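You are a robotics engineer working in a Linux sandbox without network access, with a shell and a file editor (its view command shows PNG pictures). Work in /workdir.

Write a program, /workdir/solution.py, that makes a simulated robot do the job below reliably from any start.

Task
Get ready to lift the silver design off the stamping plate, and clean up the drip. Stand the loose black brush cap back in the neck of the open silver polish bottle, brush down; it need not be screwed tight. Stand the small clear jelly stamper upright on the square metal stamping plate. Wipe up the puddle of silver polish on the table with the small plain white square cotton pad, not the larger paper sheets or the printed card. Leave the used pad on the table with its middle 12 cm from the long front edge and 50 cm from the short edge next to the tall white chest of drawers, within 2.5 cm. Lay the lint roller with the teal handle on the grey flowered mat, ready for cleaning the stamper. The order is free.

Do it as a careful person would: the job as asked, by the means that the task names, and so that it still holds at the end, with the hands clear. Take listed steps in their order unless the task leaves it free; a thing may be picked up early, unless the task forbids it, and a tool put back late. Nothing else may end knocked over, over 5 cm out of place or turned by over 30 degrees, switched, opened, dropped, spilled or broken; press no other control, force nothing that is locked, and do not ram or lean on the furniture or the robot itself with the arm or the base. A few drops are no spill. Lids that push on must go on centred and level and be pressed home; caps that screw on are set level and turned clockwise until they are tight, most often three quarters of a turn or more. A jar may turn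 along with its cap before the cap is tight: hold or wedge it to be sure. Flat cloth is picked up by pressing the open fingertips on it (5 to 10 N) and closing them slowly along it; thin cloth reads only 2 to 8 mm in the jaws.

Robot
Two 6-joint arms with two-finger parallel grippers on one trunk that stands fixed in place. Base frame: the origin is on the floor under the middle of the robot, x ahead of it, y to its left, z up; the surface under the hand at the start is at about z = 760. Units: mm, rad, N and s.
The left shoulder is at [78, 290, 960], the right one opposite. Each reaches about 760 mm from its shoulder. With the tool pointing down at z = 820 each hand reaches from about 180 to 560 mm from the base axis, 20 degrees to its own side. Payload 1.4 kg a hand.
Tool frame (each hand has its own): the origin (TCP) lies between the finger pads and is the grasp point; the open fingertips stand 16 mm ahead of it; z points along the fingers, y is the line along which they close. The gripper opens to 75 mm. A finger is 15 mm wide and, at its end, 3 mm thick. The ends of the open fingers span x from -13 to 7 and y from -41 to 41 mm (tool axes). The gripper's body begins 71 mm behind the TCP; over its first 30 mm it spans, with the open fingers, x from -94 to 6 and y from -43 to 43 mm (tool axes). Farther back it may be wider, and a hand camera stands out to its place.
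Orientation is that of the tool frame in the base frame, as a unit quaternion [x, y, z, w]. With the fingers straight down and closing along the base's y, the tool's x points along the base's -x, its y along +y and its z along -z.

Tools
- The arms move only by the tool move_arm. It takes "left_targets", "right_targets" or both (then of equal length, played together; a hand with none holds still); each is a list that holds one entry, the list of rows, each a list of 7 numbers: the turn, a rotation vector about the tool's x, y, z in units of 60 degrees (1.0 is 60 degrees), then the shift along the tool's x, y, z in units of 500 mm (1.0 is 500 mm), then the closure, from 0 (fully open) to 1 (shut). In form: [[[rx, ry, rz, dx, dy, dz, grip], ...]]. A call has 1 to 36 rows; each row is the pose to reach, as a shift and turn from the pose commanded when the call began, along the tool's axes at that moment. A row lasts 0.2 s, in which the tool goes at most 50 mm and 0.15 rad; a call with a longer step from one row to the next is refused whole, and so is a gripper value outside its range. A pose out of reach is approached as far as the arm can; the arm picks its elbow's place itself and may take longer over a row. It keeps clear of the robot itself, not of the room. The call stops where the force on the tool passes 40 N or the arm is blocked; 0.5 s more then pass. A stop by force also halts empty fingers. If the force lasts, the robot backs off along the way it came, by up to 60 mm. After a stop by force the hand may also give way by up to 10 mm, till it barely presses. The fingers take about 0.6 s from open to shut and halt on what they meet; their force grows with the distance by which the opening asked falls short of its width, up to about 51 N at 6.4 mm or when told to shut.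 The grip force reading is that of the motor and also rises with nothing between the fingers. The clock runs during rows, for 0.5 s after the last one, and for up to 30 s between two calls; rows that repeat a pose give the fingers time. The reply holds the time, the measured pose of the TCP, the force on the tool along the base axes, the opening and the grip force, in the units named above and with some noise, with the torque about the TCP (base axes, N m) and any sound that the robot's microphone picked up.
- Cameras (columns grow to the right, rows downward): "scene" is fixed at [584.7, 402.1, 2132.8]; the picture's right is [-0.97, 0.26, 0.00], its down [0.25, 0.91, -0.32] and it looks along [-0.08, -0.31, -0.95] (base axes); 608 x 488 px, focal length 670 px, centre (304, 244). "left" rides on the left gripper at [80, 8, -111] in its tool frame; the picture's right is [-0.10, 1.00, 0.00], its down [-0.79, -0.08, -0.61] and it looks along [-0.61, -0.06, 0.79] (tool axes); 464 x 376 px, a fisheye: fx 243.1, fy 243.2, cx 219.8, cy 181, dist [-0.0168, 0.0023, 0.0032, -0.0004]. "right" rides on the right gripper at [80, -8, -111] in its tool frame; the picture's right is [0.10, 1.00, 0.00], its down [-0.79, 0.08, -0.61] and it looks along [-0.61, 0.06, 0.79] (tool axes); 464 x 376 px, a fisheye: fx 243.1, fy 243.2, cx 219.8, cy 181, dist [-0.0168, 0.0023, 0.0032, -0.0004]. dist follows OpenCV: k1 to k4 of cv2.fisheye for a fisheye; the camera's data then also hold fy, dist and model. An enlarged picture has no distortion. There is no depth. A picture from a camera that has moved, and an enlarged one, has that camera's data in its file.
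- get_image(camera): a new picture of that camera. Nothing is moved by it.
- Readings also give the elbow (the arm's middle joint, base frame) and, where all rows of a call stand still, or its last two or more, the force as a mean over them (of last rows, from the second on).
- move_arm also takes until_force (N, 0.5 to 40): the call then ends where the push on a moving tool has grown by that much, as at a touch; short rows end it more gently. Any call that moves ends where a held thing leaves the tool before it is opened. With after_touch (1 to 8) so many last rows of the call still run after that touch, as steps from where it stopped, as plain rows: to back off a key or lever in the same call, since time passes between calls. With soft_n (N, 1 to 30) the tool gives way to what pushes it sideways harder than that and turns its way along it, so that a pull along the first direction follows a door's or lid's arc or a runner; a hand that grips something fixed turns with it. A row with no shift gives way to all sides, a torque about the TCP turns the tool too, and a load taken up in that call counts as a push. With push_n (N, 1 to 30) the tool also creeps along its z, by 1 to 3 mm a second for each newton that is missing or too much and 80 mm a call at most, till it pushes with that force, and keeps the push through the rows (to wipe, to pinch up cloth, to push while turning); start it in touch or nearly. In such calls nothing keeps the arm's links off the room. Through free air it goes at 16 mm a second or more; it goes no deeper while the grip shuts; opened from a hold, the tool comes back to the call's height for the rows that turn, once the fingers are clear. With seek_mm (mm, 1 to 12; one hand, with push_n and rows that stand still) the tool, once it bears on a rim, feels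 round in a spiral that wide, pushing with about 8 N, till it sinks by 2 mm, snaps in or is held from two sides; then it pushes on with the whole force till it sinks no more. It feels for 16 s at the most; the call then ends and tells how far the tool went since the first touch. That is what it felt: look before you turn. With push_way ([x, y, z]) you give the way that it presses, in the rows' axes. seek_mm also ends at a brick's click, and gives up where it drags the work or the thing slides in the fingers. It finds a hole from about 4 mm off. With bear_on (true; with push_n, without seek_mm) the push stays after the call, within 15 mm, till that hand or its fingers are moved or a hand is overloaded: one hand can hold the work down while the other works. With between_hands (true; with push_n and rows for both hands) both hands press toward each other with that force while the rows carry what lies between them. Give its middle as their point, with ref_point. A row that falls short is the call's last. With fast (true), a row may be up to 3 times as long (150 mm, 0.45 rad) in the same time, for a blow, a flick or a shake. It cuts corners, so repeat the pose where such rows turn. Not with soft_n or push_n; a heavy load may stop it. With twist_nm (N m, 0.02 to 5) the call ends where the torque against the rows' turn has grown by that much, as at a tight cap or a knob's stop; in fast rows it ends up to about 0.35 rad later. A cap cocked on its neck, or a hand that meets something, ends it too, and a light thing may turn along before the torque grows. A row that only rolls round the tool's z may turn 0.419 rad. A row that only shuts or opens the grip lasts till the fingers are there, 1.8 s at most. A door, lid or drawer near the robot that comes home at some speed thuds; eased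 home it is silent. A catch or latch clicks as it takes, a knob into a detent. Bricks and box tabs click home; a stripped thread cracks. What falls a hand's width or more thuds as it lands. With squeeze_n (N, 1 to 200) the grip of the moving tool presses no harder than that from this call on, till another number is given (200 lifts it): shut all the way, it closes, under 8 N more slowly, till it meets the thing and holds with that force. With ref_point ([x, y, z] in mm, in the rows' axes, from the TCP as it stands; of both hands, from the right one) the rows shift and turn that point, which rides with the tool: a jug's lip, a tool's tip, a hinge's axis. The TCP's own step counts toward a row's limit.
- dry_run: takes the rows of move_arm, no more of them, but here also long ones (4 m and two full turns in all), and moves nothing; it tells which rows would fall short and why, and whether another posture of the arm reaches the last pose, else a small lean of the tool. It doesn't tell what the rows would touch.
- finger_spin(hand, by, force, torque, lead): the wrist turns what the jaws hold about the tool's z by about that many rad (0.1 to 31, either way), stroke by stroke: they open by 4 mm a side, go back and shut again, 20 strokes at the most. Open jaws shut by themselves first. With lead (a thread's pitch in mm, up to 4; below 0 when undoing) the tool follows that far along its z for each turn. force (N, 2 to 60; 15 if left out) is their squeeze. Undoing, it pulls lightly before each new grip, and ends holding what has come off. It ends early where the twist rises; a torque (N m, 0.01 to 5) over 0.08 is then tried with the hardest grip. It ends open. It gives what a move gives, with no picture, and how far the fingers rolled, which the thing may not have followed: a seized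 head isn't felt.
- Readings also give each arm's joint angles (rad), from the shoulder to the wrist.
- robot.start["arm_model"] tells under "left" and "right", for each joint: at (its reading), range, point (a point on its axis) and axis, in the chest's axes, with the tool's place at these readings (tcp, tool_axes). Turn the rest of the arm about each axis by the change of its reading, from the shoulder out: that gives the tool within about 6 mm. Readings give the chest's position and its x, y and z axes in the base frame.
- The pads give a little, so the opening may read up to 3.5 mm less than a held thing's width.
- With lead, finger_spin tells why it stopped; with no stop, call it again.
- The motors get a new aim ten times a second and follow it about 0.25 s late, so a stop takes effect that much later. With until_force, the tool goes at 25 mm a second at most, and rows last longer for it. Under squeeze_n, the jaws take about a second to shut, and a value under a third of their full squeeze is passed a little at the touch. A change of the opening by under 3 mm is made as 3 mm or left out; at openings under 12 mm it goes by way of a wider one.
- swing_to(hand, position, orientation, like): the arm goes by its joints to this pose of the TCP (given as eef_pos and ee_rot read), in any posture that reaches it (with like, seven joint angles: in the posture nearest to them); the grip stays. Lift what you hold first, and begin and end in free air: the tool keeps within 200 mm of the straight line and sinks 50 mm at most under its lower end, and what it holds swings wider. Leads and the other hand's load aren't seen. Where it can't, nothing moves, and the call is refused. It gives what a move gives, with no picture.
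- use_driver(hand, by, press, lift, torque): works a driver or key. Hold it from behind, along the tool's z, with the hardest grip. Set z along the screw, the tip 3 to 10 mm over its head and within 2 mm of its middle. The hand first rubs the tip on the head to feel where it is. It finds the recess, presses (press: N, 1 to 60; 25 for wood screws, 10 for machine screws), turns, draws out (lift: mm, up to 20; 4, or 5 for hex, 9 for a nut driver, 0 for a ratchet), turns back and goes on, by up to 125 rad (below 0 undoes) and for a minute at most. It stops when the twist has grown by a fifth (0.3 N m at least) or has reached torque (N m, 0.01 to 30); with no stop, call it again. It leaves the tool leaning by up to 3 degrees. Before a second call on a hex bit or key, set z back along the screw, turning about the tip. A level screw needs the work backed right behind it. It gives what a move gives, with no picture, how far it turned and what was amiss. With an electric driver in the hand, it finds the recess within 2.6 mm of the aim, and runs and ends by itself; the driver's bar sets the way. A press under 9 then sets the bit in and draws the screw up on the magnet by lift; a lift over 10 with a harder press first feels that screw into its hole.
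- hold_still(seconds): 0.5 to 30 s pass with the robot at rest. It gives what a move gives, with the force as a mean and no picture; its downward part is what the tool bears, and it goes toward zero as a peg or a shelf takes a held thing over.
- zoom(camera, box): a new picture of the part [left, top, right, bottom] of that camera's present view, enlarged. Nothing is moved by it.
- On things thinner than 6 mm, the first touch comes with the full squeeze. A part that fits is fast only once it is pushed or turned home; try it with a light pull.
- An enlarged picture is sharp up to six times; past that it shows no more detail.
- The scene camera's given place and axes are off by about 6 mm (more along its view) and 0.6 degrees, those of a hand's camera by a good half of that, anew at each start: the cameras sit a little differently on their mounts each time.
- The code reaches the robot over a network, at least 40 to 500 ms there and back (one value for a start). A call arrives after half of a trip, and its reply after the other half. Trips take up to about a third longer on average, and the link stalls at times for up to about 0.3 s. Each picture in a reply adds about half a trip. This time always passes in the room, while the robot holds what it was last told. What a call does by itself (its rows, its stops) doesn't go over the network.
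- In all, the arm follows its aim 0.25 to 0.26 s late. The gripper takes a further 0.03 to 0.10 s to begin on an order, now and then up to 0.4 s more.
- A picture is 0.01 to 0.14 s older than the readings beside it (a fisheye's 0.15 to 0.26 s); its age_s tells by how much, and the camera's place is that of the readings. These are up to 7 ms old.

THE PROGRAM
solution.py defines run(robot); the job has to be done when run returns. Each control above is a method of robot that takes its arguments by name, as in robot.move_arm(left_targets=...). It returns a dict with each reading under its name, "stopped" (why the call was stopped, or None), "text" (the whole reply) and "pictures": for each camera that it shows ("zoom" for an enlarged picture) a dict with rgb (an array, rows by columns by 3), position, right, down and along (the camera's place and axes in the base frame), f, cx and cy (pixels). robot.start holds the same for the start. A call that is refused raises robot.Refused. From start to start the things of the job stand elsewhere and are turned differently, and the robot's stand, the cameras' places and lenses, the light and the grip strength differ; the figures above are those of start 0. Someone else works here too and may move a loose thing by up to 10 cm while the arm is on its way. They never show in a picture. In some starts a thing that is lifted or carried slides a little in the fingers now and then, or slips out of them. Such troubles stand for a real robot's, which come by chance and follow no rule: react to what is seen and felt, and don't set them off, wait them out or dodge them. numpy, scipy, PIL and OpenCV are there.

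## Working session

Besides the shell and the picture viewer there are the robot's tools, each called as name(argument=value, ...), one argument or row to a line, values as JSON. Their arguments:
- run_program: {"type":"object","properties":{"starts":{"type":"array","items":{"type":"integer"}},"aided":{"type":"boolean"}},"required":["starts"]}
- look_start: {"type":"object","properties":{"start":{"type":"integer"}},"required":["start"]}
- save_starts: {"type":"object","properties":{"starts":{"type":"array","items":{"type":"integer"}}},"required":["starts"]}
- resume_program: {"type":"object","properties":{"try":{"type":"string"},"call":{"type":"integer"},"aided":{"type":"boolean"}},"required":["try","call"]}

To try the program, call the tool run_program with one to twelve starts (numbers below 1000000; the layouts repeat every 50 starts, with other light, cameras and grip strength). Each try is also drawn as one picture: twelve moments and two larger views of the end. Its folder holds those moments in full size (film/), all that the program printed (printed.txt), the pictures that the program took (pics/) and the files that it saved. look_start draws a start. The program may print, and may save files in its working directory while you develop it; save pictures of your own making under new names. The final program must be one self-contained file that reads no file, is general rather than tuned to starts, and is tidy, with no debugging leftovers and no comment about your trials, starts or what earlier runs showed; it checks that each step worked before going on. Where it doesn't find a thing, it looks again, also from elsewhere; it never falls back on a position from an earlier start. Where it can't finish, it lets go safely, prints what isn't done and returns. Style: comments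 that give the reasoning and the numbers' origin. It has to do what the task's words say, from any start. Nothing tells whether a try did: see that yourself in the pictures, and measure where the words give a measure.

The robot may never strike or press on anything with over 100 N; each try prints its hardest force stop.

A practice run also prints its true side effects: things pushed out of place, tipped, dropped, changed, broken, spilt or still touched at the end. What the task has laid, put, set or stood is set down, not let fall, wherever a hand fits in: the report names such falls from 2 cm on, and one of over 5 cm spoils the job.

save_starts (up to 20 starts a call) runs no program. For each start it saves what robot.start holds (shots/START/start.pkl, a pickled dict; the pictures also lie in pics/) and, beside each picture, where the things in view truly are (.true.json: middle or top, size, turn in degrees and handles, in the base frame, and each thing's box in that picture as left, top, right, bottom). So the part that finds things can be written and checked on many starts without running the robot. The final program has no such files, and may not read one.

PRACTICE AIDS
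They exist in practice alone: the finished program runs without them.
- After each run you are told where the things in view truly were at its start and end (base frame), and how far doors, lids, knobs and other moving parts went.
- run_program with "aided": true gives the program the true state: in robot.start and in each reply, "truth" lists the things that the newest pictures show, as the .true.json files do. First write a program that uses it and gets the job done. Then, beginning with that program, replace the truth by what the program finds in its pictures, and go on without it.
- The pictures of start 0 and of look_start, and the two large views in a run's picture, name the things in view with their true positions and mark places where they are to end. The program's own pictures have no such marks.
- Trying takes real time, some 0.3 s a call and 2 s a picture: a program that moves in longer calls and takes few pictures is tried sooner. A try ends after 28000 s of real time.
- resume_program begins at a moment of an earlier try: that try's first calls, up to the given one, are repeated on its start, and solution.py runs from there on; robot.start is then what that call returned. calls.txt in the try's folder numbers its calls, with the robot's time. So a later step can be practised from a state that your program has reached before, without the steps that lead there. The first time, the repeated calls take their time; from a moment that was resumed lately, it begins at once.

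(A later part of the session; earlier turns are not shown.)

```bash
cd /workdir && for f in exp5.py exp6.py exp9.py exp12.py exp13.py exp14.py exp15.py exp16.py; do echo "== $f"; cat $f | cut -c1-170; done | head -c 15000
```

```text
== exp5.py
import os,devrun,dev;from devrun import M,log,ST
globals().update({k:v for k,v in M.__dict__.items() if not k.startswith('__') and k not in('run','print')})
def begin(robot):
    robot=ST['r']=dev.Rec(robot);j=Job.__new__(Job);j.robot=robot;j.arms=[Arm(robot,s) for s in ('right','left')];a=j.arms[0]
    a.swing([a.aside(300,470,.6)]);a.find_fingers()
    for b in j.arms: b.park()
    j.mat=Mat(SceneCamera(robot));j.calibrate(a);j.left={};j.survey=j.pad_goal=None;j.look();return j,a
def run(robot):
    try: run_(robot)
    except Exception as e:
        import traceback;log(traceback.format_exc());print(repr(e)[:150])
def run_(robot):
    s=int(os.getcwd().split('start')[-1]);j,a=begin(robot);c=j.mat.centre;S=j.survey
    P=S.puddles()[0].mean(0)[:2];goal=P+[0,-130]
    def measure(t):
        if t!='0':
            p,R=a.pose();a.swing([a.solve(at_height(p,910),R)[0]]);a.park()
        mid=at_height(P+[0,-30],760);pl=Plan(j.mat.scene.cover(corners(mid,(80,150)),.4),mid,(80,150),.5);dev.keep('m'+t,pl.view)
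        x=PAD.find(pl,3)[0][0];S.places[PAD]=x;return x
    def new(op=24,push=4):
        e=PadSlide([a],S,[(*goal,5)]);e.OPENING,e.PUSH=op,push;a.swing([a.aside(300,400,.5),a.solve(*e.over(130))[0]],opening=op);e.press();return e
    def go(e,to,step): a.glide(at_height(to-a.pose()[0][:2],0),e.R,step,push_n=e.PUSH)
    def snap(t): dev.keep('w'+t,a.enlarged(np.array([a.pose()[0]-15*UP]),90));log(t,a.width(),a.pose()[0]-at_height(P,760),a.reply['right_contact_force'])
    def pinch():
        e=new(40,7)
        for op in (34,28,22,16,10,5,0): a.play([a.aim]*2,op,push_n=7)
        snap('pinched');e.release();a.locate();snap('lifted');return e
    def lay(e,at):
        e.x=np.r_[at,0];a.swing([a.solve(*e.over(35))[0]]);a.locate();a.settle(*e.over(12),2,2);a.shift(*e.over(7));a.play([a.aim]*8,push_n=2);e.pressing=True;snap('laid'
    def wait(t,f):
        for _ in range(int(t/7)): a.play([a.aim]*33,push_n=f)
    def bead():
        j.look();L=j.survey.puddles();return L[0].mean(0)[:2] if L else P
    measure('0');v=VARIANT[s];print(v)
    if v=='dab':
        e=pinch();lay(e,P);a.play([a.aim]*3,16,push_n=2);a.play([a.aim]*3,28,push_n=2);a.play([a.aim]*3,38,push_n=2);e.release();measure('1');j.robot.hold_still(seconds=3
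        e=new();wait(14,4);go(e,goal,3);e.release();measure('3')
    if v=='held':
        e=pinch();lay(e,P);e.PUSH=4;wait(7,4)
        for d in ((0,30),(0,-40),(20,-30),(20,40),(-20,40),(-20,-40),(0,0)): go(e,P+d,5)
        snap('wiped');e.release();lay(e,goal);a.play([a.aim]*3,30,push_n=2);e.release();measure('1')
    if v=='fast':
        e=new();go(e,P-[0,65],5);go(e,P+[0,6],20);e.release();measure('1');j.robot.hold_still(seconds=30);measure('2');e=new();go(e,goal,3);e.release();measure('3')
    if v=='light':
        e=new(24,1);go(e,P-[0,62],5);go(e,P+[0,30],.25);snap('end');go(e,goal,5);e.release();measure('1')
    if v=='hard':
        e=new(24,12);go(e,P-[0,62],5);go(e,P+[0,30],1);snap('end');go(e,goal,5);e.release();measure('1')
    if v=='slide+dab':
        e=new();go(e,P-[0,62],5);go(e,P+[0,10],.5);go(e,goal,5);e.release();measure('1');b=bead()
        e=pinch();lay(e,b);wait(14,2);a.play([a.aim]*3,28,push_n=2);a.play([a.aim]*3,38,push_n=2);e.release();measure('2');e=new();go(e,goal,3);e.release();measure('3')
VARIANT={1:'dab',4:'held',6:'fast',9:'light',13:'hard',19:'slide+dab'}
== exp6.py
from exp5 import *
PAD.least_close=0.05
def run(robot):
    try: run_(robot)
    except Exception as e:
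        import traceback;log(traceback.format_exc());print(repr(e)[:150])
def run_(robot):
    s=int(os.getcwd().split('start')[-1]);j,a=begin(robot);c=j.mat.centre;S=j.survey
    P=S.puddles()[0].mean(0)[:2];goal=P+[0,-130];st={}
    def measure(t):
        if t!='0':
            st['e'].release();p,R=a.pose();a.swing([a.solve(at_height(p,910),R)[0]]);a.park()
        mid=at_height(P+[-20,10],760);pl=Plan(j.mat.scene.cover(corners(mid,(100,170)),.4),mid,(100,170),.5);dev.keep('m'+t,pl.view)
        x=PAD.find(pl,3)[0][0];S.places[PAD]=x
        sh=np.log(pl.view.rgb+12.);tint=pl.blurred(sh[...,2]-sh[...,0],1);tint-=np.median(tint)
        ok=(block(x,0,0,(28,28))[0](pl.points)>2)&(j.mat.local(pl.points)[...,0]<-152)&(pl.points[...,1]<P[1]+135)
        m=broad((tint>.04)&ok&(tint<.2),3);L,n=ndimage.label(m);A=[(L==k).sum()/4 for k in range(1,n+1)]
        b=pl.points[L==1+np.argmax(A)].mean(0)[:2] if n else P;log('MEASURE',t,A,'bead',b-P,'pad',x[:2]-P);return b
    def new(op=24,push=4):
        e=st['e']=PadSlide([a],S,[(*goal,5)]);e.OPENING,e.PUSH=op,push;a.swing([a.aside(300,400,.5),a.solve(*e.over(130))[0]],opening=op);e.press();return e
    def go(to,step,tol=5):
        e=st['e']
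        for k in range(5):
            way=at_height(to-a.pose()[0][:2],0)
            if np.linalg.norm(way)<tol: break
            a.glide(way,e.R,step,push_n=e.PUSH)
    def snap(t): dev.keep('w'+t,a.enlarged(np.array([a.pose()[0]-15*UP]),90))
    def wait(t):
        for _ in range(int(t/7)): a.play([a.aim]*33,push_n=st['e'].PUSH)
    b=measure('0');push,step,up=VARIANT[s];print(push,step,up)
    if up=='pinch':
        e=new(40,7)
        for op in (34,28,22,16,10,5,0): a.play([a.aim]*2,op,push_n=7)
        e.release();e.x=np.r_[P-[0,65],0];a.swing([a.solve(*e.over(35))[0]]);a.locate();a.settle(*e.over(push),1.5,3);snap('low')
        for k in range(3): a.glide(np.array([0,33.,0]),e.R,step);snap(str(k))
        e.pressing=True;e.release();snap('up');e.x=np.r_[P-[0,110],0];a.swing([a.solve(*e.over(35))[0]]);a.locate();a.settle(*e.over(8),2,2);a.jaws(30);e.pressing=True
    else:
        e=new(24,push);go(b-[0,70],6,8)
        if up is None: go(P+[0,40],step,12)
        else:
            a.play([(a.aim[0]+up*UP,a.aim[1])]*2);a.glide(at_height(P+[0,44]-a.pose()[0][:2],0),e.R,step)
        snap('0');e.PUSH=1;go(P-[0,30],5,15)
    measure('1')
VARIANT={9:(1,5,None),1:(1,3,None),4:(1,7,None),6:(4,5,None),13:(9,5,None),19:(1,5,1.5),0:(1,1.5,3),2:(7,2,'pinch')}
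== exp9.py
from exp5 import *
def run(robot):
    s=int(os.getcwd().split('start')[-1])
    if s not in VARIANT:
        Job.TRIES=2;return devrun.run(robot)
    try: run_(robot,VARIANT[s])
    except Exception as e:
        import traceback;log(traceback.format_exc());print(repr(e)[:150])
def run_(robot,v):
    j,a=begin(robot);c=j.mat.centre;S=j.survey;print(v)
    P=S.puddles()[0].mean(0)[:2];goal=P+[-49,-250]
    def measure(t):
        mid=at_height(P+[-20,-80],760);pl=Plan(j.mat.scene.cover(corners(mid,(100,230)),.4),mid,(100,230),.5);dev.keep('m'+t,pl.view)
        f=PAD.find(pl,3);log('MEASURE',t,f[0][0][:2]-P,f[0][1]);S.places[PAD]=f[0][0]
    def slide(stops,special=None):
        e=PadSlide([a],S,stops);e.stops=[]
        run0=e.run
        def run1():
            run0()
            for k,(*stop,w) in enumerate(stops):
                if special and k in special: special[k](e,np.array(stop))
                else: e.slide(stop,w)
        e.run=run1;j.perform(e)
    def path(pts,push=1,up=0):
        def f(e,stop):
            p=a.pose()[0]
            if up: a.play([(a.aim[0]+up*UP,a.aim[1])]*2)
            a.glide([p+at_height(q-e.x[:2],0) for q in pts],5,**({'push_n':push} if push else {}));a.locate();e.x=sight(a,PAD,e.x+at_height(a.pose()[0]-p,0),10);log('path
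        return f
    measure('0');A=(*(P-[0,70]),7);G=(*goal,5)
    if v=='plain': slide([A,(*(P+[0,40]),15),G])
    if v=='raised': slide([A,(*(P+[0,40]),15),G],{1:path([P+[0,44]],0,1.5)})
    if v=='long': slide([A,(*(P+[0,105]),15),G])
    if v=='back':
        d=unit(P-goal);slide([(*(P+[-65,-60]),15),(*(P+[-62,70]),15),(*(P+70*d),7),G])
    if v=='circle':
        t=np.linspace(0,4*np.pi,25);slide([A,(*(P+[0,40]),15),G],{1:path([P+[0,10]]+list(P+[-22,20]+22*np.c_[np.cos(t),np.sin(t)]*[1.3,1.3]-[6.6,0]))})
    if v=='twice': slide([A,(*(P+[0,40]),15),(*(P+[-12,-30]),12),(*(P+[-12,65]),12),G])
    measure('1')
VARIANT={9:'plain',19:'raised',6:'long',13:'back',4:'circle',0:'twice'}
== exp12.py
from exp5 import *
PAD.least_close=0.05
def run(robot):
    try: run_(robot)
    except Exception as e:
        import traceback;log(traceback.format_exc());print(repr(e)[:150])
def run_(robot):
    s=int(os.getcwd().split('start')[-1]);v=VARIANT[s];print(v)
    j,a=begin(robot);S=j.survey;P=S.puddles()[0].mean(0)[:2]
    def measure(t):
        mid=at_height(P+[-20,10],760);pl=Plan(j.mat.scene.cover(corners(mid,(100,170)),.4),mid,(100,170),.5);dev.keep('m'+t,pl.view)
        S.places[PAD]=PAD.find(pl,3)[0][0]
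    def go(to,step=5,tol=10):
        for k in range(5):
            way=at_height(to-a.pose()[0][:2],0)
            if np.linalg.norm(way)<tol: break
            a.glide(a.pose()[0]+way,step,push_n=e.PUSH);a.locate()
        e.x=np.r_[a.pose()[0][:2],e.x[2]];log('at',a.pose()[0][:2]-P,'to',to-P,k)
    def path(stops,step=5):
        p=a.pose()[0];a.glide([p+at_height(d,0) for d in stops],step,push_n=e.PUSH);a.locate();log('path end',a.pose()[0][:2]-P)
    def new():
        e=PadSlide([a],S,[(*(P+[0,40]),5)]);a.swing([a.aside(300,400,.5),a.solve(*e.over(130))[0]],opening=e.OPENING);e.press();return e
    def done(t): go(P-[0,75],5,15);e.release();a.withdraw();measure(t)
    measure('0');e=new();go(P-[0,72],5,7);go(P+[0,38],5,15)
    if v=='wait':
        done('1')
        for _ in range(12): robot.hold_still(seconds=30)
        measure('2');e=new();go(P+[0,38],5,15)
    if v=='rest':
        go(P+[0,55],5,6)
        for _ in range(6): robot.hold_still(seconds=30)
    if v.startswith('circle'):
        r=float(v[6:]);t=np.linspace(0,6*np.pi,73);path(np.c_[r*np.sin(t),r*(1-np.cos(t))*.7])
    if v=='far': go(P+[0,85])
    if v=='farfast': go(P+[0,85],15)
    if v=='ystrokes':
        for _ in range(2): go(P+[0,75]);go(P+[0,25])
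    if v=='xstrokes':
        go(P+[0,55])
        for _ in range(2): go(P+[-25,55]);go(P+[25,55])
    if v=='faststrokes':
        for _ in range(3): go(P+[0,75],15);go(P+[0,15],15)
    if v=='slowstrokes':
        for _ in range(2): go(P+[0,70],1.5);go(P+[0,25],1.5)
    if v=='hardstrokes':
        e.PUSH=8
        for _ in range(2): go(P+[0,75]);go(P+[0,25])
        e.PUSH=1
    done('3')
VARIANT={9:'wait',1:'rest',6:'circle15',13:'circle28',0:'far',4:'ystrokes',19:'xstrokes',2:'faststrokes',8:'slowstrokes',7:'hardstrokes',10:'farfast',11:'circle20'}
== exp13.py
from exp5 import *
PAD.least_close=0.05
def run(robot):
    try: run_(robot)
    except Exception as e:
        import traceback;log(traceback.format_exc());print(repr(e)[:150])
def run_(robot):
    s=int(os.getcwd().split('start')[-1]);v=VARIANT[s];print(v)
    j,a=begin(robot);S=j.survey;P=S.puddles()[0].mean(0)[:2]
    def measure(t):
        mid=at_height(P+[-20,10],760);pl=Plan(j.mat.scene.cover(corners(mid,(100,170)),.4),mid,(100,170),.5);dev.keep('m'+t,pl.view)
        S.places[PAD]=PAD.find(pl,3)[0][0]
    def go(to,step=5,tol=10):
        for k in range(5):
            way=at_height(to-a.pose()[0][:2],0)
            if np.linalg.norm(way)<tol: break
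            a.glide(a.pose()[0]+way,step,push_n=e.PUSH);a.locate()
        e.x=np.r_[a.pose()[0][:2],e.x[2]];log('at',a.pose()[0][:2]-P,'to',to-P,k)
    def path(stops,step=5):
        p=a.pose()[0];a.glide([p+at_height(d,0) for d in stops],step,push_n=e.PUSH);a.locate();log('path end',a.pose()[0][:2]-P)
    def new():
        e=PadSlide([a],S,[(*(P+[0,40]),5)]);a.swing([a.aside(300,400,.5),a.solve(*e.over(130))[0]],opening=e.OPENING);e.press();return e
    def done(t): go(P-[0,75],5,15);e.release();a.withdraw();measure(t)
    def snap(t): dev.keep('w'+t,a.picture(),x=e.x);log('lead',a.aim[0]-a.reading()[0],a.reply['right_contact_force'])
    measure('0');e=new();go(P-[0,72],5,7)
    if v.startswith('soak'):
        go(P+[0,float(v[4:])],5,15);snap('0');e.release();a.withdraw();measure('1')
        for _ in range(3): robot.hold_still(seconds=30)
        measure('2');e=new()
    if v=='squeeze':
        go(P+[0,38],5,15);done('1');e=new();a.play([a.aim]*36,push_n=25);a.play([a.aim]*36,push_n=25);snap('0');a.play([a.aim]*36,push_n=1);go(P-[0,150]);e.release();a.wi
    if v=='steps':
        for k,y in enumerate((-40,-25,-10,5,20,35,50)): go(P+[0,y],5,8);snap(str(k))
    if v=='halves':
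        for k,y in enumerate((-20,10,40)): go(P+[0,y],5,12);snap(str(k))
    done('3')
VARIANT={9:'soak38',1:'soak10',6:'squeeze',13:'steps',4:'halves',19:'soak-10'}
== exp14.py
from exp5 import *
PAD.least_close=0.05
def run(robot):
    try: run_(robot)
    except Exception as e:
        import traceback;log(traceback.format_exc());print(repr(e)[:150])
def run_(robot):
    s=int(os.getcwd().split('start')[-1]);v=VARIANT[s];print(v)
    j,a=begin(robot);S=j.survey;P=S.puddles()[0].mean(0)[:2]
    def measure(t):
        mid=at_height(P+[-20,-70],760);pl=Plan(j.mat.scene.cover(corners(mid,(100,220)),.4),mid,(100,220),.5);dev.keep('m'+t,pl.view)
        S.places[PAD]=PAD.find(pl,3)[0][0]
    def go(to,step=5,tol=10):
        for k in range(5):
            way=at_height(to-a.pose()[0][:2],0)
            if np.linalg.norm(way)<tol: break
            a.glide(a.pose()[0]+way,step,push_n=e.PUSH);a.locate()
        e.x=np.r_[a.pose()[0][:2],e.x[2]];log('at',a.pose()[0][:2]-P,'to',to-P,k)
    def path(stops,step=5):
        p=a.pose()[0];a.glide([p+at_height(d,0) for d in stops],step,push_n=e.PUSH);a.locate();log('path end',a.pose()[0][:2]-P)
    def new():
        e=PadSlide([a],S,[(*(P+[0,40]),5)]);a.swing([a.aside(300,400,.5),a.solve(*e.over(130))[0]],opening=e.OPENING);e.press();return e
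    def done(t): go(P-[0,75],5,15);e.release();a.withdraw();measure(t)
    def snap(t): dev.keep('w'+t,a.picture(),x=e.x);log('lead',a.aim[0]-a.reading()[0],a.reply['right_contact_force'])
    def off(t): e.release();a.withdraw();measure(t)
    measure('0');e=new()
    if v.startswith('long'):
        go(P+[-68,-70]);go(P+[-68,62]);go(P+[0,62],5,5);go(P-[0,220],float(v[4:]),30);snap('0');off('1')
    if v=='stepsback':
        go(P+[-68,-70]);go(P+[-68,62]);go(P+[0,62],5,5)
        for k,y in enumerate((20,-20,-60,-100,-140,-180,-220)): go(P+[0,y],5,15);snap(str(k))
        off('1')
    if v.startswith('clean'):
        go(P-[0,72],5,7);go(P+[0,38],float(v[5:]),15);done('1');e=new()
        go(P+[-68,-70]);go(P+[-68,105]);go(P+[0,105],5,5);snap('0');go(P-[0,60],5,30);snap('1');go(P-[0,220],5,30);snap('2');off('2')
VARIANT={9:'long5',1:'long2.5',6:'long10',13:'stepsback',19:'clean5',8:'clean3'}
== exp15.py
from exp5 import *
PAD.least_close=0.05
def run(robot):
    try: run_(robot)
    except Exception as e:
        import traceback;log(traceback.format_exc());print(repr(e)[:150])
def run_(robot):
    s=int(os.getcwd().split('start')[-1]);v=VARIANT[s];print(v)
    j,a=begin(robot);S=j.survey;P=S.puddles()[0].mean(0)[:2]
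    def measure(t):
        mid=at_height(P+[-20,10],760);pl=Plan(j.mat.scene.cover(corners(mid,(100,170)),.4),mid,(100,170),.5);dev.keep('m'+t,pl.view)
        S.places[PAD]=PAD.find(pl,3)[0][0]
    def go(to,step=5,tol=10):
        for k in range(5):
            way=at
```

run_program(
  starts=[438,439,151,155,158,162,166,170,173,179],
)

```text
start 438: the program ran to its end; ended at 1169 s after 962 calls; force stops 0; side effects: none; picture: runs/068_start438/film.png
truly, at the start (base frame, mm): polish brush cap middle [655.0, -110.0, 770.0], turned -13.0 degrees; silver stamping polish middle [636.0, -2.0, 785.0], turned 70.0 degrees; jelly stamper middle [706.0, 13.0, 784.0], turned -173.0 degrees; penguin stamping plate middle [672.0, -90.0, 762.0], turned 82.0 degrees; cotton pad middle [389.0, -35.0, 761.0], its own corners [[383.0, 3.0, 761.0], [350.0, -41.0, 761.0], [394.0, -74.0, 761.0], [427.0, -30.0, 761.0]], 100% lying open; table front strip top [463.0, 103.0, 760.0], turned -135.0 degrees; lint roller middle [691.0, 373.0, 783.0], turned 146.0 degrees; flowered work mat middle [670.0, -105.0, 761.0], turned -135.0 degrees; polish brush cap middle [424.0, -219.0, 798.0], turned -160.0 degrees; polish brush cap middle [389.0, -269.0, 798.0], turned -146.0 degrees; blue stamping polish middle [424.0, -219.0, 783.0], turned -160.0 degrees; polish brush cap middle [347.0, -318.0, 798.0], turned -104.0 degrees; white stamping polish middle [389.0, -269.0, 783.0], turned -146.0 degrees; polish brush cap middle [470.0, -272.0, 798.0], turned -132.0 degrees; polish brush cap middle [435.0, -322.0, 798.0], turned -118.0 degrees; gel polish bottle middle [347.0, -318.0, 783.0], turned -104.0 degrees
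truly, at the end (base frame, mm): polish brush cap middle [638.0, -6.0, 804.0], turned -58.0 degrees; jelly stamper middle [755.0, -27.0, 784.0], turned -174.0 degrees; penguin stamping plate middle [673.0, -90.0, 762.0], turned 82.0 degrees; cotton pad middle [281.0, -66.0, 761.0], its own corners [[269.0, -30.0, 761.0], [247.0, -79.0, 761.0], [292.0, -102.0, 761.0], [317.0, -54.0, 761.0]], 100% lying open; table front strip top [463.0, 103.0, 760.0], turned -135.0 degrees; lint roller middle [558.0, -122.0, 784.0], turned 67.0 degrees; flowered work mat middle [671.0, -105.0, 761.0], turned -135.0 degrees; remover bottle cap middle [311.0, -679.0, 888.0], turned -147.0 degrees; mixer power key middle [344.0, -520.0, 782.0], slid to -0.0 (shut 0.0, open 2.0); mixer cup middle [375.0, -559.0, 818.0], slid to -0.0 (shut 0.0, open 3.0); remover bottle middle [311.0, -679.0, 826.0], turned -147.0 degrees; vortex mixer middle [370.0, -554.0, 785.0], turned -135.0 degrees; polish brush cap middle [347.0, -318.0, 798.0], turned -104.0 degrees; gel polish bottle middle [347.0, -318.0, 783.0], turned -104.0 degrees; polish brush cap middle [389.0, -269.0, 798.0], turned -146.0 degrees; polish brush cap middle [435.0, -322.0, 798.0], turned -118.0 degrees
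truly, parts that move: mixer cup slides from 0 (shut) to 3 (open) mm: -0 at the start, -0 to -0 on the way, -0 at the end; mixer power key slides from 0 (shut) to 2 (open) mm: -0 at the start, -0 to -0 on the way, -0 at the end; jelly stamper head slides from 0 (shut) to 4 (open) mm: -0 at the start, -0 to -0 on the way, -0 at the end; dispenser lid turns from 0 (shut) to 125 (open) degrees: 0 at the start, 0 to 0 on the way, 0 at the end; sticky roll turns from 0 (shut) to 360 (open) degrees: -0 at the start, -1.4 to 4.6 on the way, 4.5 at the end
Could not stand the stamper on the plate this time: neither arm can take the stamper to its place
Could not stand the stamper on the plate this time: neither arm can take the stamper to its place
Could not stand the stamper on the plate this time: neither arm can take the stamper to its place
Could not stand the stamper on the plate this time: neither arm can take the stamper to its place
Could not stand the stamper on the plate this time: neither arm can take the stamper to its place
Could not stand the stamper on the plate this time: neither arm can take the stamper to its place
Not done: stand the stamper on the plate

start 439: the program ran to its end; ended at 964 s after 696 calls; force stops 0; side effects: none; picture: runs/068_start439/film.png
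truly, at the start (base frame, mm): polish brush cap middle [655.0, -110.0, 770.0], turned -13.0 degrees; silver stamping polish middle [643.0, -7.0, 785.0], turned 62.0 degrees; jelly stamper middle [728.0, -13.0, 784.0], turned -117.0 degrees; penguin stamping plate middle [672.0, -90.0, 762.0], turned 82.0 degrees; cotton pad middle [389.0, -35.0, 761.0], its own corners [[383.0, 3.0, 761.0], [350.0, -41.0, 761.0], [394.0, -74.0, 761.0], [427.0, -30.0, 761.0]], 100% lying open; table front strip top [463.0, 103.0, 760.0], turned -135.0 degrees; lint roller middle [573.0, 288.0, 783.0], turned -72.0 degrees; flowered work mat middle [670.0, -105.0, 761.0], turned -135.0 degrees; polish brush cap middle [424.0, -219.0, 798.0], turned -160.0 degrees; polish brush cap middle [389.0, -269.0, 798.0], turned -146.0 degrees; polish brush cap middle [347.0, -318.0, 798.0], turned -104.0 degrees; blue stamping polish middle [424.0, -219.0, 783.0], turned -160.0 degrees; white stamping polish middle [389.0, -269.0, 783.0], turned -146.0 degrees; polish brush cap middle [470.0, -272.0, 798.0], turned -132.0 degrees; gel polish bottle middle [347.0, -318.0, 783.0], turned -104.0 degrees; polish brush cap middle [435.0, -322.0, 798.0], turned -118.0 degrees
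truly, at the end (base frame, mm): polish brush cap middle [646.0, -6.0, 804.0], turned -59.0 degrees; silver stamping polish middle [646.0, -6.0, 785.0], turned 61.0 degrees; jelly stamper middle [673.0, -92.0, 785.0], turned -147.0 degrees; penguin stamping plate middle [672.0, -91.0, 762.0], turned 81.0 degrees; cotton pad middle [279.0, -75.0, 761.0], its own corners [[277.0, -37.0, 761.0], [241.0, -78.0, 761.0], [282.0, -113.0, 761.0], [317.0, -71.0, 761.0]], 100% lying open; table front strip top [463.0, 103.0, 760.0], turned -135.0 degrees; lint roller middle [549.0, -121.0, 784.0], turned -105.0 degrees; flowered work mat middle [671.0, -104.0, 761.0], turned -135.0 degrees; mixer power key middle [344.0, -520.0, 782.0], slid to -0.0 (shut 0.0, open 2.0); remover bottle middle [311.0, -679.0, 826.0], turned -147.0 degrees; mixer cup middle [375.0, -559.0, 818.0], slid to -0.0 (shut 0.0, open 3.0); vortex mixer middle [370.0, -554.0, 785.0], turned -135.0 degrees; polish brush cap middle [347.0, -318.0, 798.0], turned -104.0 degrees; gel polish bottle middle [347.0, -318.0, 783.0], turned -104.0 degrees; polish brush cap middle [389.0, -269.0, 798.0], turned -146.0 degrees; polish brush cap middle [435.0, -322.0, 798.0], turned -118.0 degrees
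truly, parts that move: mixer cup slides from 0 (shut) to 3 (open) mm: -0 at the start, -0 to -0 on the way, -0 at the end; mixer power key slides from 0 (shut) to 2 (open) mm: -0 at the start, -0 to -0 on the way, -0 at the end; dispenser lid turns from 0 (shut) to 125 (open) degrees: 0 at the start, 0 to 0 on the way, 0 at the end; jelly stamper head slides from 0 (shut) to 4 (open) mm: -0 at the start, -0 to -0 on the way, -0 at the end; sticky roll turns from 0 (shut) to 360 (open) degrees: -0 at the start, -0 to 15.5 on the way, 12.9 at the end
All steps are done.

start 151: the program ran to its end; ended at 732 s after 555 calls; force stops 0; side effects: none; picture: runs/068_start151/film.png
truly, at the start (base frame, mm): polish brush cap middle [591.0, 36.0, 770.0], turned 32.0 degrees; silver stamping polish middle [506.0, 38.0, 785.0], turned 76.0 degrees; jelly stamper middle [612.0, 233.0, 784.0], turned 47.0 degrees; penguin stamping plate middle [589.0, 62.0, 762.0], turned 127.0 degrees; cotton pad middle [350.0, -100.0, 761.0], its own corners [[319.0, -77.0, 761.0], [327.0, -131.0, 761.0], [381.0, -123.0, 761.0], [373.0, -69.0, 761.0]], 100% lying open; table front strip top [305.0, 50.0, 760.0], turned -90.0 degrees; lint roller middle [381.0, 378.0, 783.0], turned -129.0 degrees; flowered work mat middle [598.0, 50.0, 761.0], turned -90.0 degrees; practice nail on the grey stand middle [483.0, 165.0, 778.0], turned -78.0 degrees; sticky roll middle [349.0, 339.0, 783.0], turned to -0.0 degrees (shut 0.0, open 360.0); polish brush cap middle [505.0, -205.0, 798.0], turned -115.0 degrees; practice nail on the white stand middle [490.0, 220.0, 778.0], turned -95.0 degrees; blue stamping polish middle [505.0, -205.0, 783.0], turned -115.0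 degrees; polish brush cap middle [515.0, -265.0, 798.0], turned -101.0 degrees; practice nail on the pink stand middle [500.0, 305.0, 777.0], turned -86.0 degrees; practice nail on the black stand middle [550.0, 225.0, 778.0], turned -104.0 degrees
truly, at the end (base frame, mm): polish brush cap middle [507.0, 37.0, 804.0], turned 105.0 degrees; silver stamping polish middle [507.0, 37.0, 785.0], turned 74.0 degrees; jelly stamper middle [590.0, 62.0, 785.0], turned 10.0 degrees; penguin stamping plate middle [589.0, 62.0, 762.0], turned 127.0 degrees; cotton pad middle [297.0, -202.0, 761.0], its own corners [[266.0, -179.0, 761.0], [274.0, -232.0, 761.0], [328.0, -225.0, 761.0], [319.0, -171.0, 761.0]], 100% lying open; table front strip top [305.0, 50.0, 760.0], turned -90.0 degrees; lint roller middle [580.0, 151.0, 784.0], turned -143.0 degrees; flowered work mat middle [598.0, 50.0, 761.0], turned -90.0 degrees
truly, parts that move: sticky roll turns from 0 (shut) to 360 (open) degrees: -0 at the start, -0 to 3.6 on the way, 3 at the end; jelly stamper head slides from 0 (shut) to 4 (open) mm: -0 at the start, -0 to -0 on the way, -0 at the end
All steps are done.

start 155: the program ran to its end; ended at 873 s after 563 calls; force stops 0; side effects: none; picture: runs/068_start155/film.png
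truly, at the start (base frame, mm): polish brush cap middle [591.0, 86.0, 770.0], turned 32.0 degrees; silver stamping polish middle [540.0, 19.0, 785.0], turned 115.0 degrees; jelly stamper middle [675.0, 239.0, 784.0], turned -40.0 degrees; penguin stamping plate middle [589.0, 112.0, 762.0], turned 127.0 degrees; cotton pad middle [350.0, -50.0, 761.0], its own corners [[319.0, -27.0, 761.0], [327.0, -81.0, 761.0], [381.0, -73.0, 761.0], [373.0, -19.0, 761.0]], 100% lying open; table front strip top [305.0, 100.0, 760.0], turned -90.0 degrees; lint roller middle [315.0, 223.0, 783.0], turned -168.0 degrees; flowered work mat middle [598.0, 100.0, 761.0], turned -90.0 degrees; sticky roll middle [265.0, 212.0, 783.0], turned to -0.0 degrees (shut 0.0, open 360.0); practice nail on the grey stand middle [483.0, 215.0, 778.0], turned -78.0 degrees; polish brush cap middle [505.0, -155.0, 798.0], turned -115.0 degrees; practice nail on the white stand middle [490.0, 270.0, 778.0], turned -95.0 degrees; polish brush cap middle [515.0, -215.0, 798.0], turned -101.0 degrees; blue stamping polish middle [505.0, -155.0, 783.0], turned -115.0 degrees; white stamping polish middle [515.0, -215.0, 783.0], turned -101.0 degrees; practice nail on the pink stand middle [500.0, 355.0, 777.0], turned -86.0 degrees
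truly, at the end (base frame, mm): polish brush cap middle [539.0, 22.0, 804.0], turned -95.0 degrees; silver stamping polish middle [539.0, 22.0, 785.0], turned 115.0 degrees; jelly stamper middle [587.0, 115.0, 785.0], turned -55.0 degrees; penguin stamping plate middle [588.0, 115.0, 762.0], turned 127.0 degrees; cotton pad middle [302.0, -149.0, 761.0], its own corners [[273.0, -127.0, 761.0], [278.0, -179.0, 761.0], [332.0, -171.0, 761.0], [324.0, -118.0, 761.0]], 100% lying open; table front strip top [305.0, 100.0, 760.0], turned -90.0 degrees; lint roller middle [566.0, 211.0, 784.0], turned -135.0 degrees; flowered work mat middle [596.0, 104.0, 761.0], turned -90.0 degrees; practice nail on the yellow stand middle [505.0, 415.0, 777.0], turned -68.0 degrees
truly, parts that move: sticky roll turns from 0 (shut) to 360 (open) degrees: -0 at the start, -0.8 to -0 on the way, -0.6 at the end; jelly stamper head slides from 0 (shut) to 4 (open) mm: -0 at the start, -0 to -0 on the way, -0 at the end; dispenser lid turns from 0 (shut) to 125 (open) degrees: 0 at the start, 0 to 0 on the way, 0 at the end
All steps are done.

start 158: the program ran to its end; ended at 737 s after 530 calls; force stops 0; side effects: none; picture: runs/068_start158/film.png
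truly, at the start (base frame, mm): polish brush cap middle [541.0, -15.0, 770.0], turned 32.0 degrees; silver stamping polish middle [482.0, 77.0, 785.0], turned -80.0 degrees; jelly stamper middle [651.0, 59.0, 784.0], turned 85.0 degrees; penguin stamping plate middle [539.0, 12.0, 762.0], turned 126.0 degrees; cotton pad middle [300.0, -150.0, 761.0], its own corners [[269.0, -127.0, 761.0], [277.0, -181.0, 761.0], [331.0, -173.0, 761.0], [323.0, -119.0, 761.0]], 100% lying open; table front strip top [255.0, 0.0, 760.0], turned -90.0 degrees; lint roller middle [268.0, 289.0, 783.0], turned 38.0 degrees; flowered work mat middle [548.0, 0.0, 761.0], turned -90.0 degrees; practice nail on the grey stand middle [433.0, 115.0, 778.0], turned -78.0 degrees; practice nail on the white stand middle [440.0, 170.0, 778.0], turned -95.0 degrees; polish brush cap middle [455.0, -255.0, 798.0], turned -115.0 degrees; sticky roll middle [308.0, 321.0, 783.0], turned to -0.0 degrees (shut 0.0, open 360.0); practice nail on the pink stand middle [450.0, 255.0, 777.0], turned -86.0 degrees; blue stamping polish middle [455.0, -255.0, 783.0], turned -115.0 degrees; practice nail on the black stand middle [500.0, 175.0, 778.0], turned -104.0 degrees; polish brush cap middle [465.0, -315.0, 798.0], turned -101.0 degrees
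truly, at the end (base frame, mm): polish brush cap middle [477.0, 75.0, 804.0], turned -20.0 degrees; silver stamping polish middle [477.0, 75.0, 785.0], turned -80.0 degrees; jelly stamper middle [535.0, 10.0, 785.0], turned 85.0 degrees; penguin stamping plate middle [534.0, 9.0, 762.0], turned 126.0 degrees; cotton pad middle [246.0, -252.0, 761.0], its own corners [[216.0, -228.0, 761.0], [222.0, -283.0, 761.0], [276.0, -275.0, 761.0], [269.0, -221.0, 761.0]], 100% lying open; table front strip top [255.0, 0.0, 760.0], turned -90.0 degrees; lint roller middle [454.0, -54.0, 784.0], turned -84.0 degrees; flowered work mat middle [543.0, -2.0, 761.0], turned -90.0 degrees; polish brush cap middle [470.0, -380.0, 798.0], turned -59.0 degrees; polish brush cap middle [465.0, -315.0, 798.0], turned -101.0 degrees; gel polish bottle middle [470.0, -380.0, 783.0], turned -59.0 degrees; clean-up brush middle [465.0, 423.0, 764.0], turned 3.0 degrees; white stamping polish middle [465.0, -315.0, 783.0], turned -101.0 degrees; polish brush cap middle [455.0, -255.0, 798.0], turned -115.0 degrees; dotting tool middle [462.0, 381.0, 764.0], turned -4.0 degrees; practice nail on the yellow stand middle [455.0, 315.0, 777.0], turned -68.0 degrees
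truly, parts that move: sticky roll turns from 0 (shut) to 360 (open) degrees: -0 at the start, -0 to 10.3 on the way, 8.6 at the end; jelly stamper head slides from 0 (shut) to 4 (open) mm: -0 at the start, -0 to -0 on the way, -0 at the end
All steps are done.

start 162: the program ran to its end; ended at 697 s after 391 calls; force stops 0; side effects: none; picture: runs/068_start162/film.png
truly, at the start (base frame, mm): polish brush cap middle [591.0, 85.0, 770.0], turned 32.0 degrees; silver stamping polish middle [474.0, -15.0, 785.0], turned -168.0 degrees; jelly stamper middle [624.0, 281.0, 784.0], turned 30.0 degrees; penguin stamping plate middle [589.0, 112.0, 762.0], turned 126.0 degrees; cotton pad middle [350.0, -50.0, 761.0], its own corners [[319.0, -27.0, 761.0], [327.0, -81.0, 761.0], [381.0, -73.0, 761.0], [373.0, -19.0, 761.0]], 100% lying open; table front strip top [305.0, 100.0, 760.0], turned -90.0 degrees; lint roller middle [307.0, 294.0, 783.0], turned -42.0 degrees; flowered work mat middle [598.0, 100.0, 761.0], turned -90.0 degrees; sticky roll middle [345.0, 260.0, 783.0], turned to -0.0 degrees (shut 0.0, open 360.0); practice nail on the grey stand middle [483.0, 215.0, 778.0], turned -78.0 degrees; polish brush cap middle [505.0, -155.0, 798.0], turned -115.0 degrees; practice nail on the white stand middle [490.0, 270.0, 778.0], turned -95.0 degrees; blue stamping polish middle [505.0, -155.0, 783.0], turned -115.0 degrees; polish brush cap middle [515.0, -215.0, 798.0], turned -101.0 degrees; white stamping polish middle [515.0, -215.0, 783.0], turned -101.0 degrees; practice nail on the pink stand middle [500.0, 355.0, 777.0], turned -86.0 degrees
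truly, at the end (base frame, mm): polish brush cap middle [474.0, -18.0, 804.0], turned -102.0 degrees; silver stamping polish middle [474.0, -18.0, 785.0], turned -162.0 degrees; jelly stamper middle [590.0, 112.0, 785.0], turned 15.0 degrees; penguin stamping plate middle [590.0, 112.0, 762.0], turned 126.0 degrees; cotton pad middle [304.0, -145.0, 761.0], its own corners [[272.0, -124.0, 761.0], [283.0, -178.0, 761.0], [335.0, -167.0, 761.0], [325.0, -114.0, 761.0]], 100% lying open; table front strip top [305.0, 100.0, 760.0], turned -90.0 degrees; lint roller middle [595.0, 201.0, 784.0], turned 30.0 degrees; flowered work mat middle [598.0, 100.0, 761.0], turned -90.0 degrees
truly, parts that move: sticky roll turns from 0 (shut) to 360 (open) degrees: -0 at the start, -2.1 to 0.1 on the way, -1.8 at the end; jelly stamper head slides from 0 (shut) to 4 (open) mm: -0 at the start, -0 to -0 on the way, -0 at the end
All steps are done.

start 166: the program ran to its end; ended at 588 s after 437 calls; force stops 0; side effects: none; picture: runs/068_start166/film.png
truly, at the start (base frame, mm): polish brush cap middle [591.0, 85.0, 770.0], turned 32.0 degrees; silver stamping polish middle [493.0, -54.0, 785.0], turned -144.0 degrees; jelly stamper middle [710.0, 243.0, 784.0], turned -95.0 degrees; penguin stamping plate middle [589.0, 112.0, 762.0], turned 126.0 degrees; cotton pad middle [350.0, -50.0, 761.0], its own corners [[319.0, -27.0, 761.0], [327.0, -81.0, 761.0], [381.0, -73.0, 761.0], [373.0, -19.0, 761.0]], 100% lying open; table front strip top [305.0, 100.0, 760.0], turned -90.0 degrees; lint roller middle [290.0, 498.0, 783.0], turned -41.0 degrees; flowered work mat middle [598.0, 100.0, 761.0], turned -90.0 degrees; practice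 nail on the grey stand middle [483.0, 215.0, 778.0], turned -78.0 degrees; practice nail on the white stand middle [490.0, 270.0, 778.0], turned -95.0 degrees; polish brush cap middle [505.0, -155.0, 798.0], turned -115.0 degrees; blue stamping polish middle [505.0, -155.0, 783.0], turned -115.0 degrees; polish brush cap middle [515.0, -215.0, 798.0], turned -101.0 degrees; practice nail on the pink stand middle [500.0, 355.0, 777.0], turned -86.0 degrees; practice nail on the black stand middle [550.0, 275.0, 778.0], turned -104.0 degrees; sticky roll middle [328.0, 464.0, 783.0], turned to -0.0 degrees (shut 0.0, open 360.0)
truly, at the end (base frame, mm): polish brush cap middle [496.0, -60.0, 804.0], turned -98.0 degrees; silver stamping polish middle [496.0, -60.0, 785.0], turned -144.0 degrees; jelly stamper middle [595.0, 105.0, 785.0], turned -87.0 degrees; penguin stamping plate middle [595.0, 106.0, 762.0], turned 126.0 degrees; cotton pad middle [308.0, -150.0, 761.0], its own corners [[276.0, -129.0, 761.0], [286.0, -181.0, 761.0], [340.0, -171.0, 761.0], [328.0, -117.0, 761.0]], 100% lying open; table front strip top [305.0, 100.0, 760.0], turned -90.0 degrees; lint roller middle [589.0, 204.0, 784.0], turned 31.0 degrees; flowered work mat middle [604.0, 93.0, 761.0], turned -90.0 degrees
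truly, parts that move: sticky roll turns from 0 (shut) to 360 (open) degrees: -0 at the start, -0 to 6.8 on the way, 2.8 at the end; jelly stamper head slides from 0 (shut) to 4 (open) mm: -0 at the start, -0 to -0 on the way, -0 at the end; dryer fan turns from 0 (shut) to 360 (open) degrees: 0 at the start, 0 to 0 on the way, 0 at the end
All steps are done.

start 170: the program ran to its end; ended at 729 s after 544 calls; force stops 0; side effects: none; picture: runs/068_start170/film.png
truly, at the start (base frame, mm): polish brush cap middle [591.0, 85.0, 770.0], turned 32.0 degrees; silver stamping polish middle [489.0, 39.0, 785.0], turned 99.0 degrees; jelly stamper middle [685.0, 168.0, 784.0], turned -80.0 degrees; penguin stamping plate middle [589.0, 112.0, 762.0], turned 126.0 degrees; cotton pad middle [350.0, -50.0, 761.0], its own corners [[319.0, -27.0, 761.0], [327.0, -81.0, 761.0], [381.0, -73.0, 761.0], [373.0, -19.0, 761.0]], 100% lying open; table front strip top [305.0, 100.0, 760.0], turned -90.0 degrees; lint roller middle [363.0, 298.0, 783.0], turned -134.0 degrees; flowered work mat middle [598.0, 100.0, 761.0], turned -90.0 degrees; sticky roll middle [327.0, 261.0, 783.0], turned to -0.0 degrees (shut 0.0, open 360.0); practice nail on the grey stand middle [483.0, 215.0, 778.0], turned -78.0 degrees; practice nail on the white stand middle [490.0, 270.0, 778.0], turned -95.0 degrees; polish brush cap middle [505.0, -155.0, 798.0], turned -115.0 degrees; practice nail on the pink stand middle [500.0, 355.0, 777.0], turned -86.0 degrees; blue stamping polish middle [505.0, -155.0, 783.0], turned -115.0 degrees; polish brush cap middle [515.0, -215.0, 798.0], turned -101.0 degrees; practice nail on the black stand middle [550.0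, 275.0, 778.0], turned -104.0 degrees
truly, at the end (base frame, mm): polish brush cap middle [488.0, 39.0, 804.0], turned -95.0 degrees; silver stamping polish middle [488.0, 39.0, 785.0], turned 98.0 degrees; jelly stamper middle [588.0, 114.0, 785.0], turned -79.0 degrees; penguin stamping plate middle [589.0, 112.0, 762.0], turned 127.0 degrees; cotton pad middle [308.0, -150.0, 761.0], its own corners [[280.0, -125.0, 761.0], [283.0, -178.0, 761.0], [337.0, -175.0, 761.0], [333.0, -121.0, 761.0]], 100% lying open; table front strip top [305.0, 100.0, 760.0], turned -90.0 degrees; lint roller middle [578.0, 203.0, 784.0], turned -141.0 degrees; flowered work mat middle [598.0, 100.0, 761.0], turned -90.0 degrees
truly, parts that move: sticky roll turns from 0 (shut) to 360 (open) degrees: -0 at the start, -4.4 to 2 on the way, -4.4 at the end; jelly stamper head slides from 0 (shut) to 4 (open) mm: -0 at the start, -0 to -0 on the way, -0 at the end
All steps are done.

start 173: the program ran to its end; ended at 581 s after 358 calls; force stops 0; side effects: none; picture: runs/068_start173/film.png
truly, at the start (base frame, mm): polish brush cap middle [541.0, 85.0, 770.0], turned 32.0 degrees; silver stamping polish middle [503.0, -32.0, 785.0], turned -21.0 degrees; jelly stamper middle [545.0, 206.0, 784.0], turned 37.0 degrees; penguin stamping plate middle [539.0, 112.0, 762.0], turned 126.0 degrees; cotton pad middle [300.0, -50.0, 761.0], its own corners [[269.0, -27.0, 761.0], [277.0, -81.0, 761.0], [331.0, -73.0, 761.0], [323.0, -19.0, 761.0]], 100% lying open; table front strip top [255.0, 100.0, 760.0], turned -90.0 degrees; lint roller middle [314.0, 434.0, 783.0], turned -60.0 degrees; flowered work mat middle [548.0, 100.0, 761.0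], turned -90.0 degrees; sticky roll middle [340.0, 390.0, 783.0], turned to -0.0 degrees (shut 0.0, open 360.0); practice nail on the white stand middle [440.0, 270.0, 778.0], turned -95.0 degrees; practice nail on the grey stand middle [433.0, 215.0, 778.0], turned -78.0 degrees; practice nail on the pink stand middle [450.0, 355.0, 777.0], turned -86.0 degrees; practice nail on the black stand middle [500.0, 275.0, 778.0], turned -104.0 degrees; polish brush cap middle [455.0, -155.0, 798.0], turned -115.0 degrees; practice nail on the yellow stand middle [455.0, 415.0, 777.0], turned -68.0 degrees; jelly stamper head middle [545.0, 206.0, 813.0], slid to -0.0 (shut 0.0, open 4.0)
truly, at the end (base frame, mm): polish brush cap middle [502.0, -31.0, 804.0], turned -105.0 degrees; jelly stamper middle [540.0, 111.0, 785.0], turned 21.0 degrees; penguin stamping plate middle [539.0, 113.0, 762.0], turned 127.0 degrees; cotton pad middle [246.0, -154.0, 761.0], its own corners [[217.0, -129.0, 761.0], [221.0, -183.0, 761.0], [276.0, -179.0, 761.0], [271.0, -124.0, 761.0]], 100% lying open; table front strip top [255.0, 100.0, 760.0], turned -90.0 degrees; lint roller middle [537.0, 210.0, 784.0], turned -141.0 degrees; flowered work mat middle [547.0, 102.0, 761.0], turned -90.0 degrees; practice nail on the yellow stand middle [455.0, 415.0, 777.0], turned -68.0 degrees; practice nail on the pink stand middle [450.0, 355.0, 777.0], turned -86.0 degrees; dotting tool middle [462.0, 481.0, 764.0], turned -4.0 degrees; clean-up brush middle [465.0, 523.0, 764.0], turned 3.0 degrees; polish brush cap middle [470.0, -280.0, 798.0], turned -59.0 degrees; practice nail on the white stand middle [439.0, 271.0, 778.0], turned -95.0 degrees
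truly, parts that move: sticky roll turns from 0 (shut) to 360 (open) degrees: -0 at the start, -0.2 to 4.1 on the way, 2.5 at the end; jelly stamper head slides from 0 (shut) to 4 (open) mm: -0 at the start, -0 to -0 on the way, -0 at the end; dispenser lid turns from 0 (shut) to 125 (open) degrees: 0 at the start, 0 to 0 on the way, 0 at the end
All steps are done.

start 179: the program ran to its end; ended at 659 s after 444 calls; force stops 0; side effects: none; picture: runs/068_start179/film.png
truly, at the start (base frame, mm): polish brush cap middle [591.0, 35.0, 770.0], turned 32.0 degrees; silver stamping polish middle [500.0, -130.0, 785.0], turned 0.0 degrees; jelly stamper middle [705.0, 187.0, 784.0], turned 176.0 degrees; penguin stamping plate middle [589.0, 62.0, 762.0], turned 126.0 degrees; cotton pad middle [350.0, -100.0, 761.0], its own corners [[319.0, -77.0, 761.0], [327.0, -131.0, 761.0], [381.0, -123.0, 761.0], [373.0, -69.0, 761.0]], 100% lying open; table front strip top [305.0, 50.0, 760.0], turned -90.0 degrees; lint roller middle [411.0, 400.0, 783.0], turned 91.0 degrees; flowered work mat middle [598.0, 50.0, 761.0], turned -90.0 degrees; polish brush cap middle [505.0, -205.0, 798.0], turned -115.0 degrees; practice nail on the grey stand middle [483.0, 165.0, 778.0], turned -78.0 degrees; practice nail on the white stand middle [490.0, 220.0, 778.0], turned -95.0 degrees; blue stamping polish middle [505.0, -205.0, 783.0], turned -115.0 degrees; polish brush cap middle [515.0, -265.0, 798.0], turned -101.0 degrees; polish brush cap middle [575.0, -210.0, 798.0], turned -87.0 degrees; white stamping polish middle [515.0, -265.0, 783.0], turned -101.0 degrees; practice nail on the pink stand middle [500.0, 305.0, 777.0], turned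 -86.0 degrees
truly, at the end (base frame, mm): polish brush cap middle [502.0, -128.0, 804.0], turned -61.0 degrees; silver stamping polish middle [502.0, -128.0, 785.0], turned -9.0 degrees; jelly stamper middle [590.0, 63.0, 785.0], turned 177.0 degrees; penguin stamping plate middle [589.0, 61.0, 762.0], turned 126.0 degrees; cotton pad middle [296.0, -202.0, 761.0], its own corners [[267.0, -177.0, 761.0], [271.0, -231.0, 761.0], [326.0, -227.0, 761.0], [321.0, -172.0, 761.0]], 100% lying open; table front strip top [305.0, 50.0, 760.0], turned -90.0 degrees; lint roller middle [589.0, 155.0, 784.0], turned 30.0 degrees; flowered work mat middle [598.0, 49.0, 761.0], turned -90.0 degrees
truly, parts that move: sticky roll turns from 0 (shut) to 360 (open) degrees: -0 at the start, -9.3 to -0 on the way, -9.3 at the end; jelly stamper head slides from 0 (shut) to 4 (open) mm: -0 at the start, -0 to -0 on the way, -0 at the end; dryer fan turns from 0 (shut) to 360 (open) degrees: 0 at the start, 0 to 0 on the way, 0 at the end; dryer power key slides from 0 (shut) to 2 (open) mm: -0 at the start, -0 to -0 on the way, -0 at the end
All steps are done.
```

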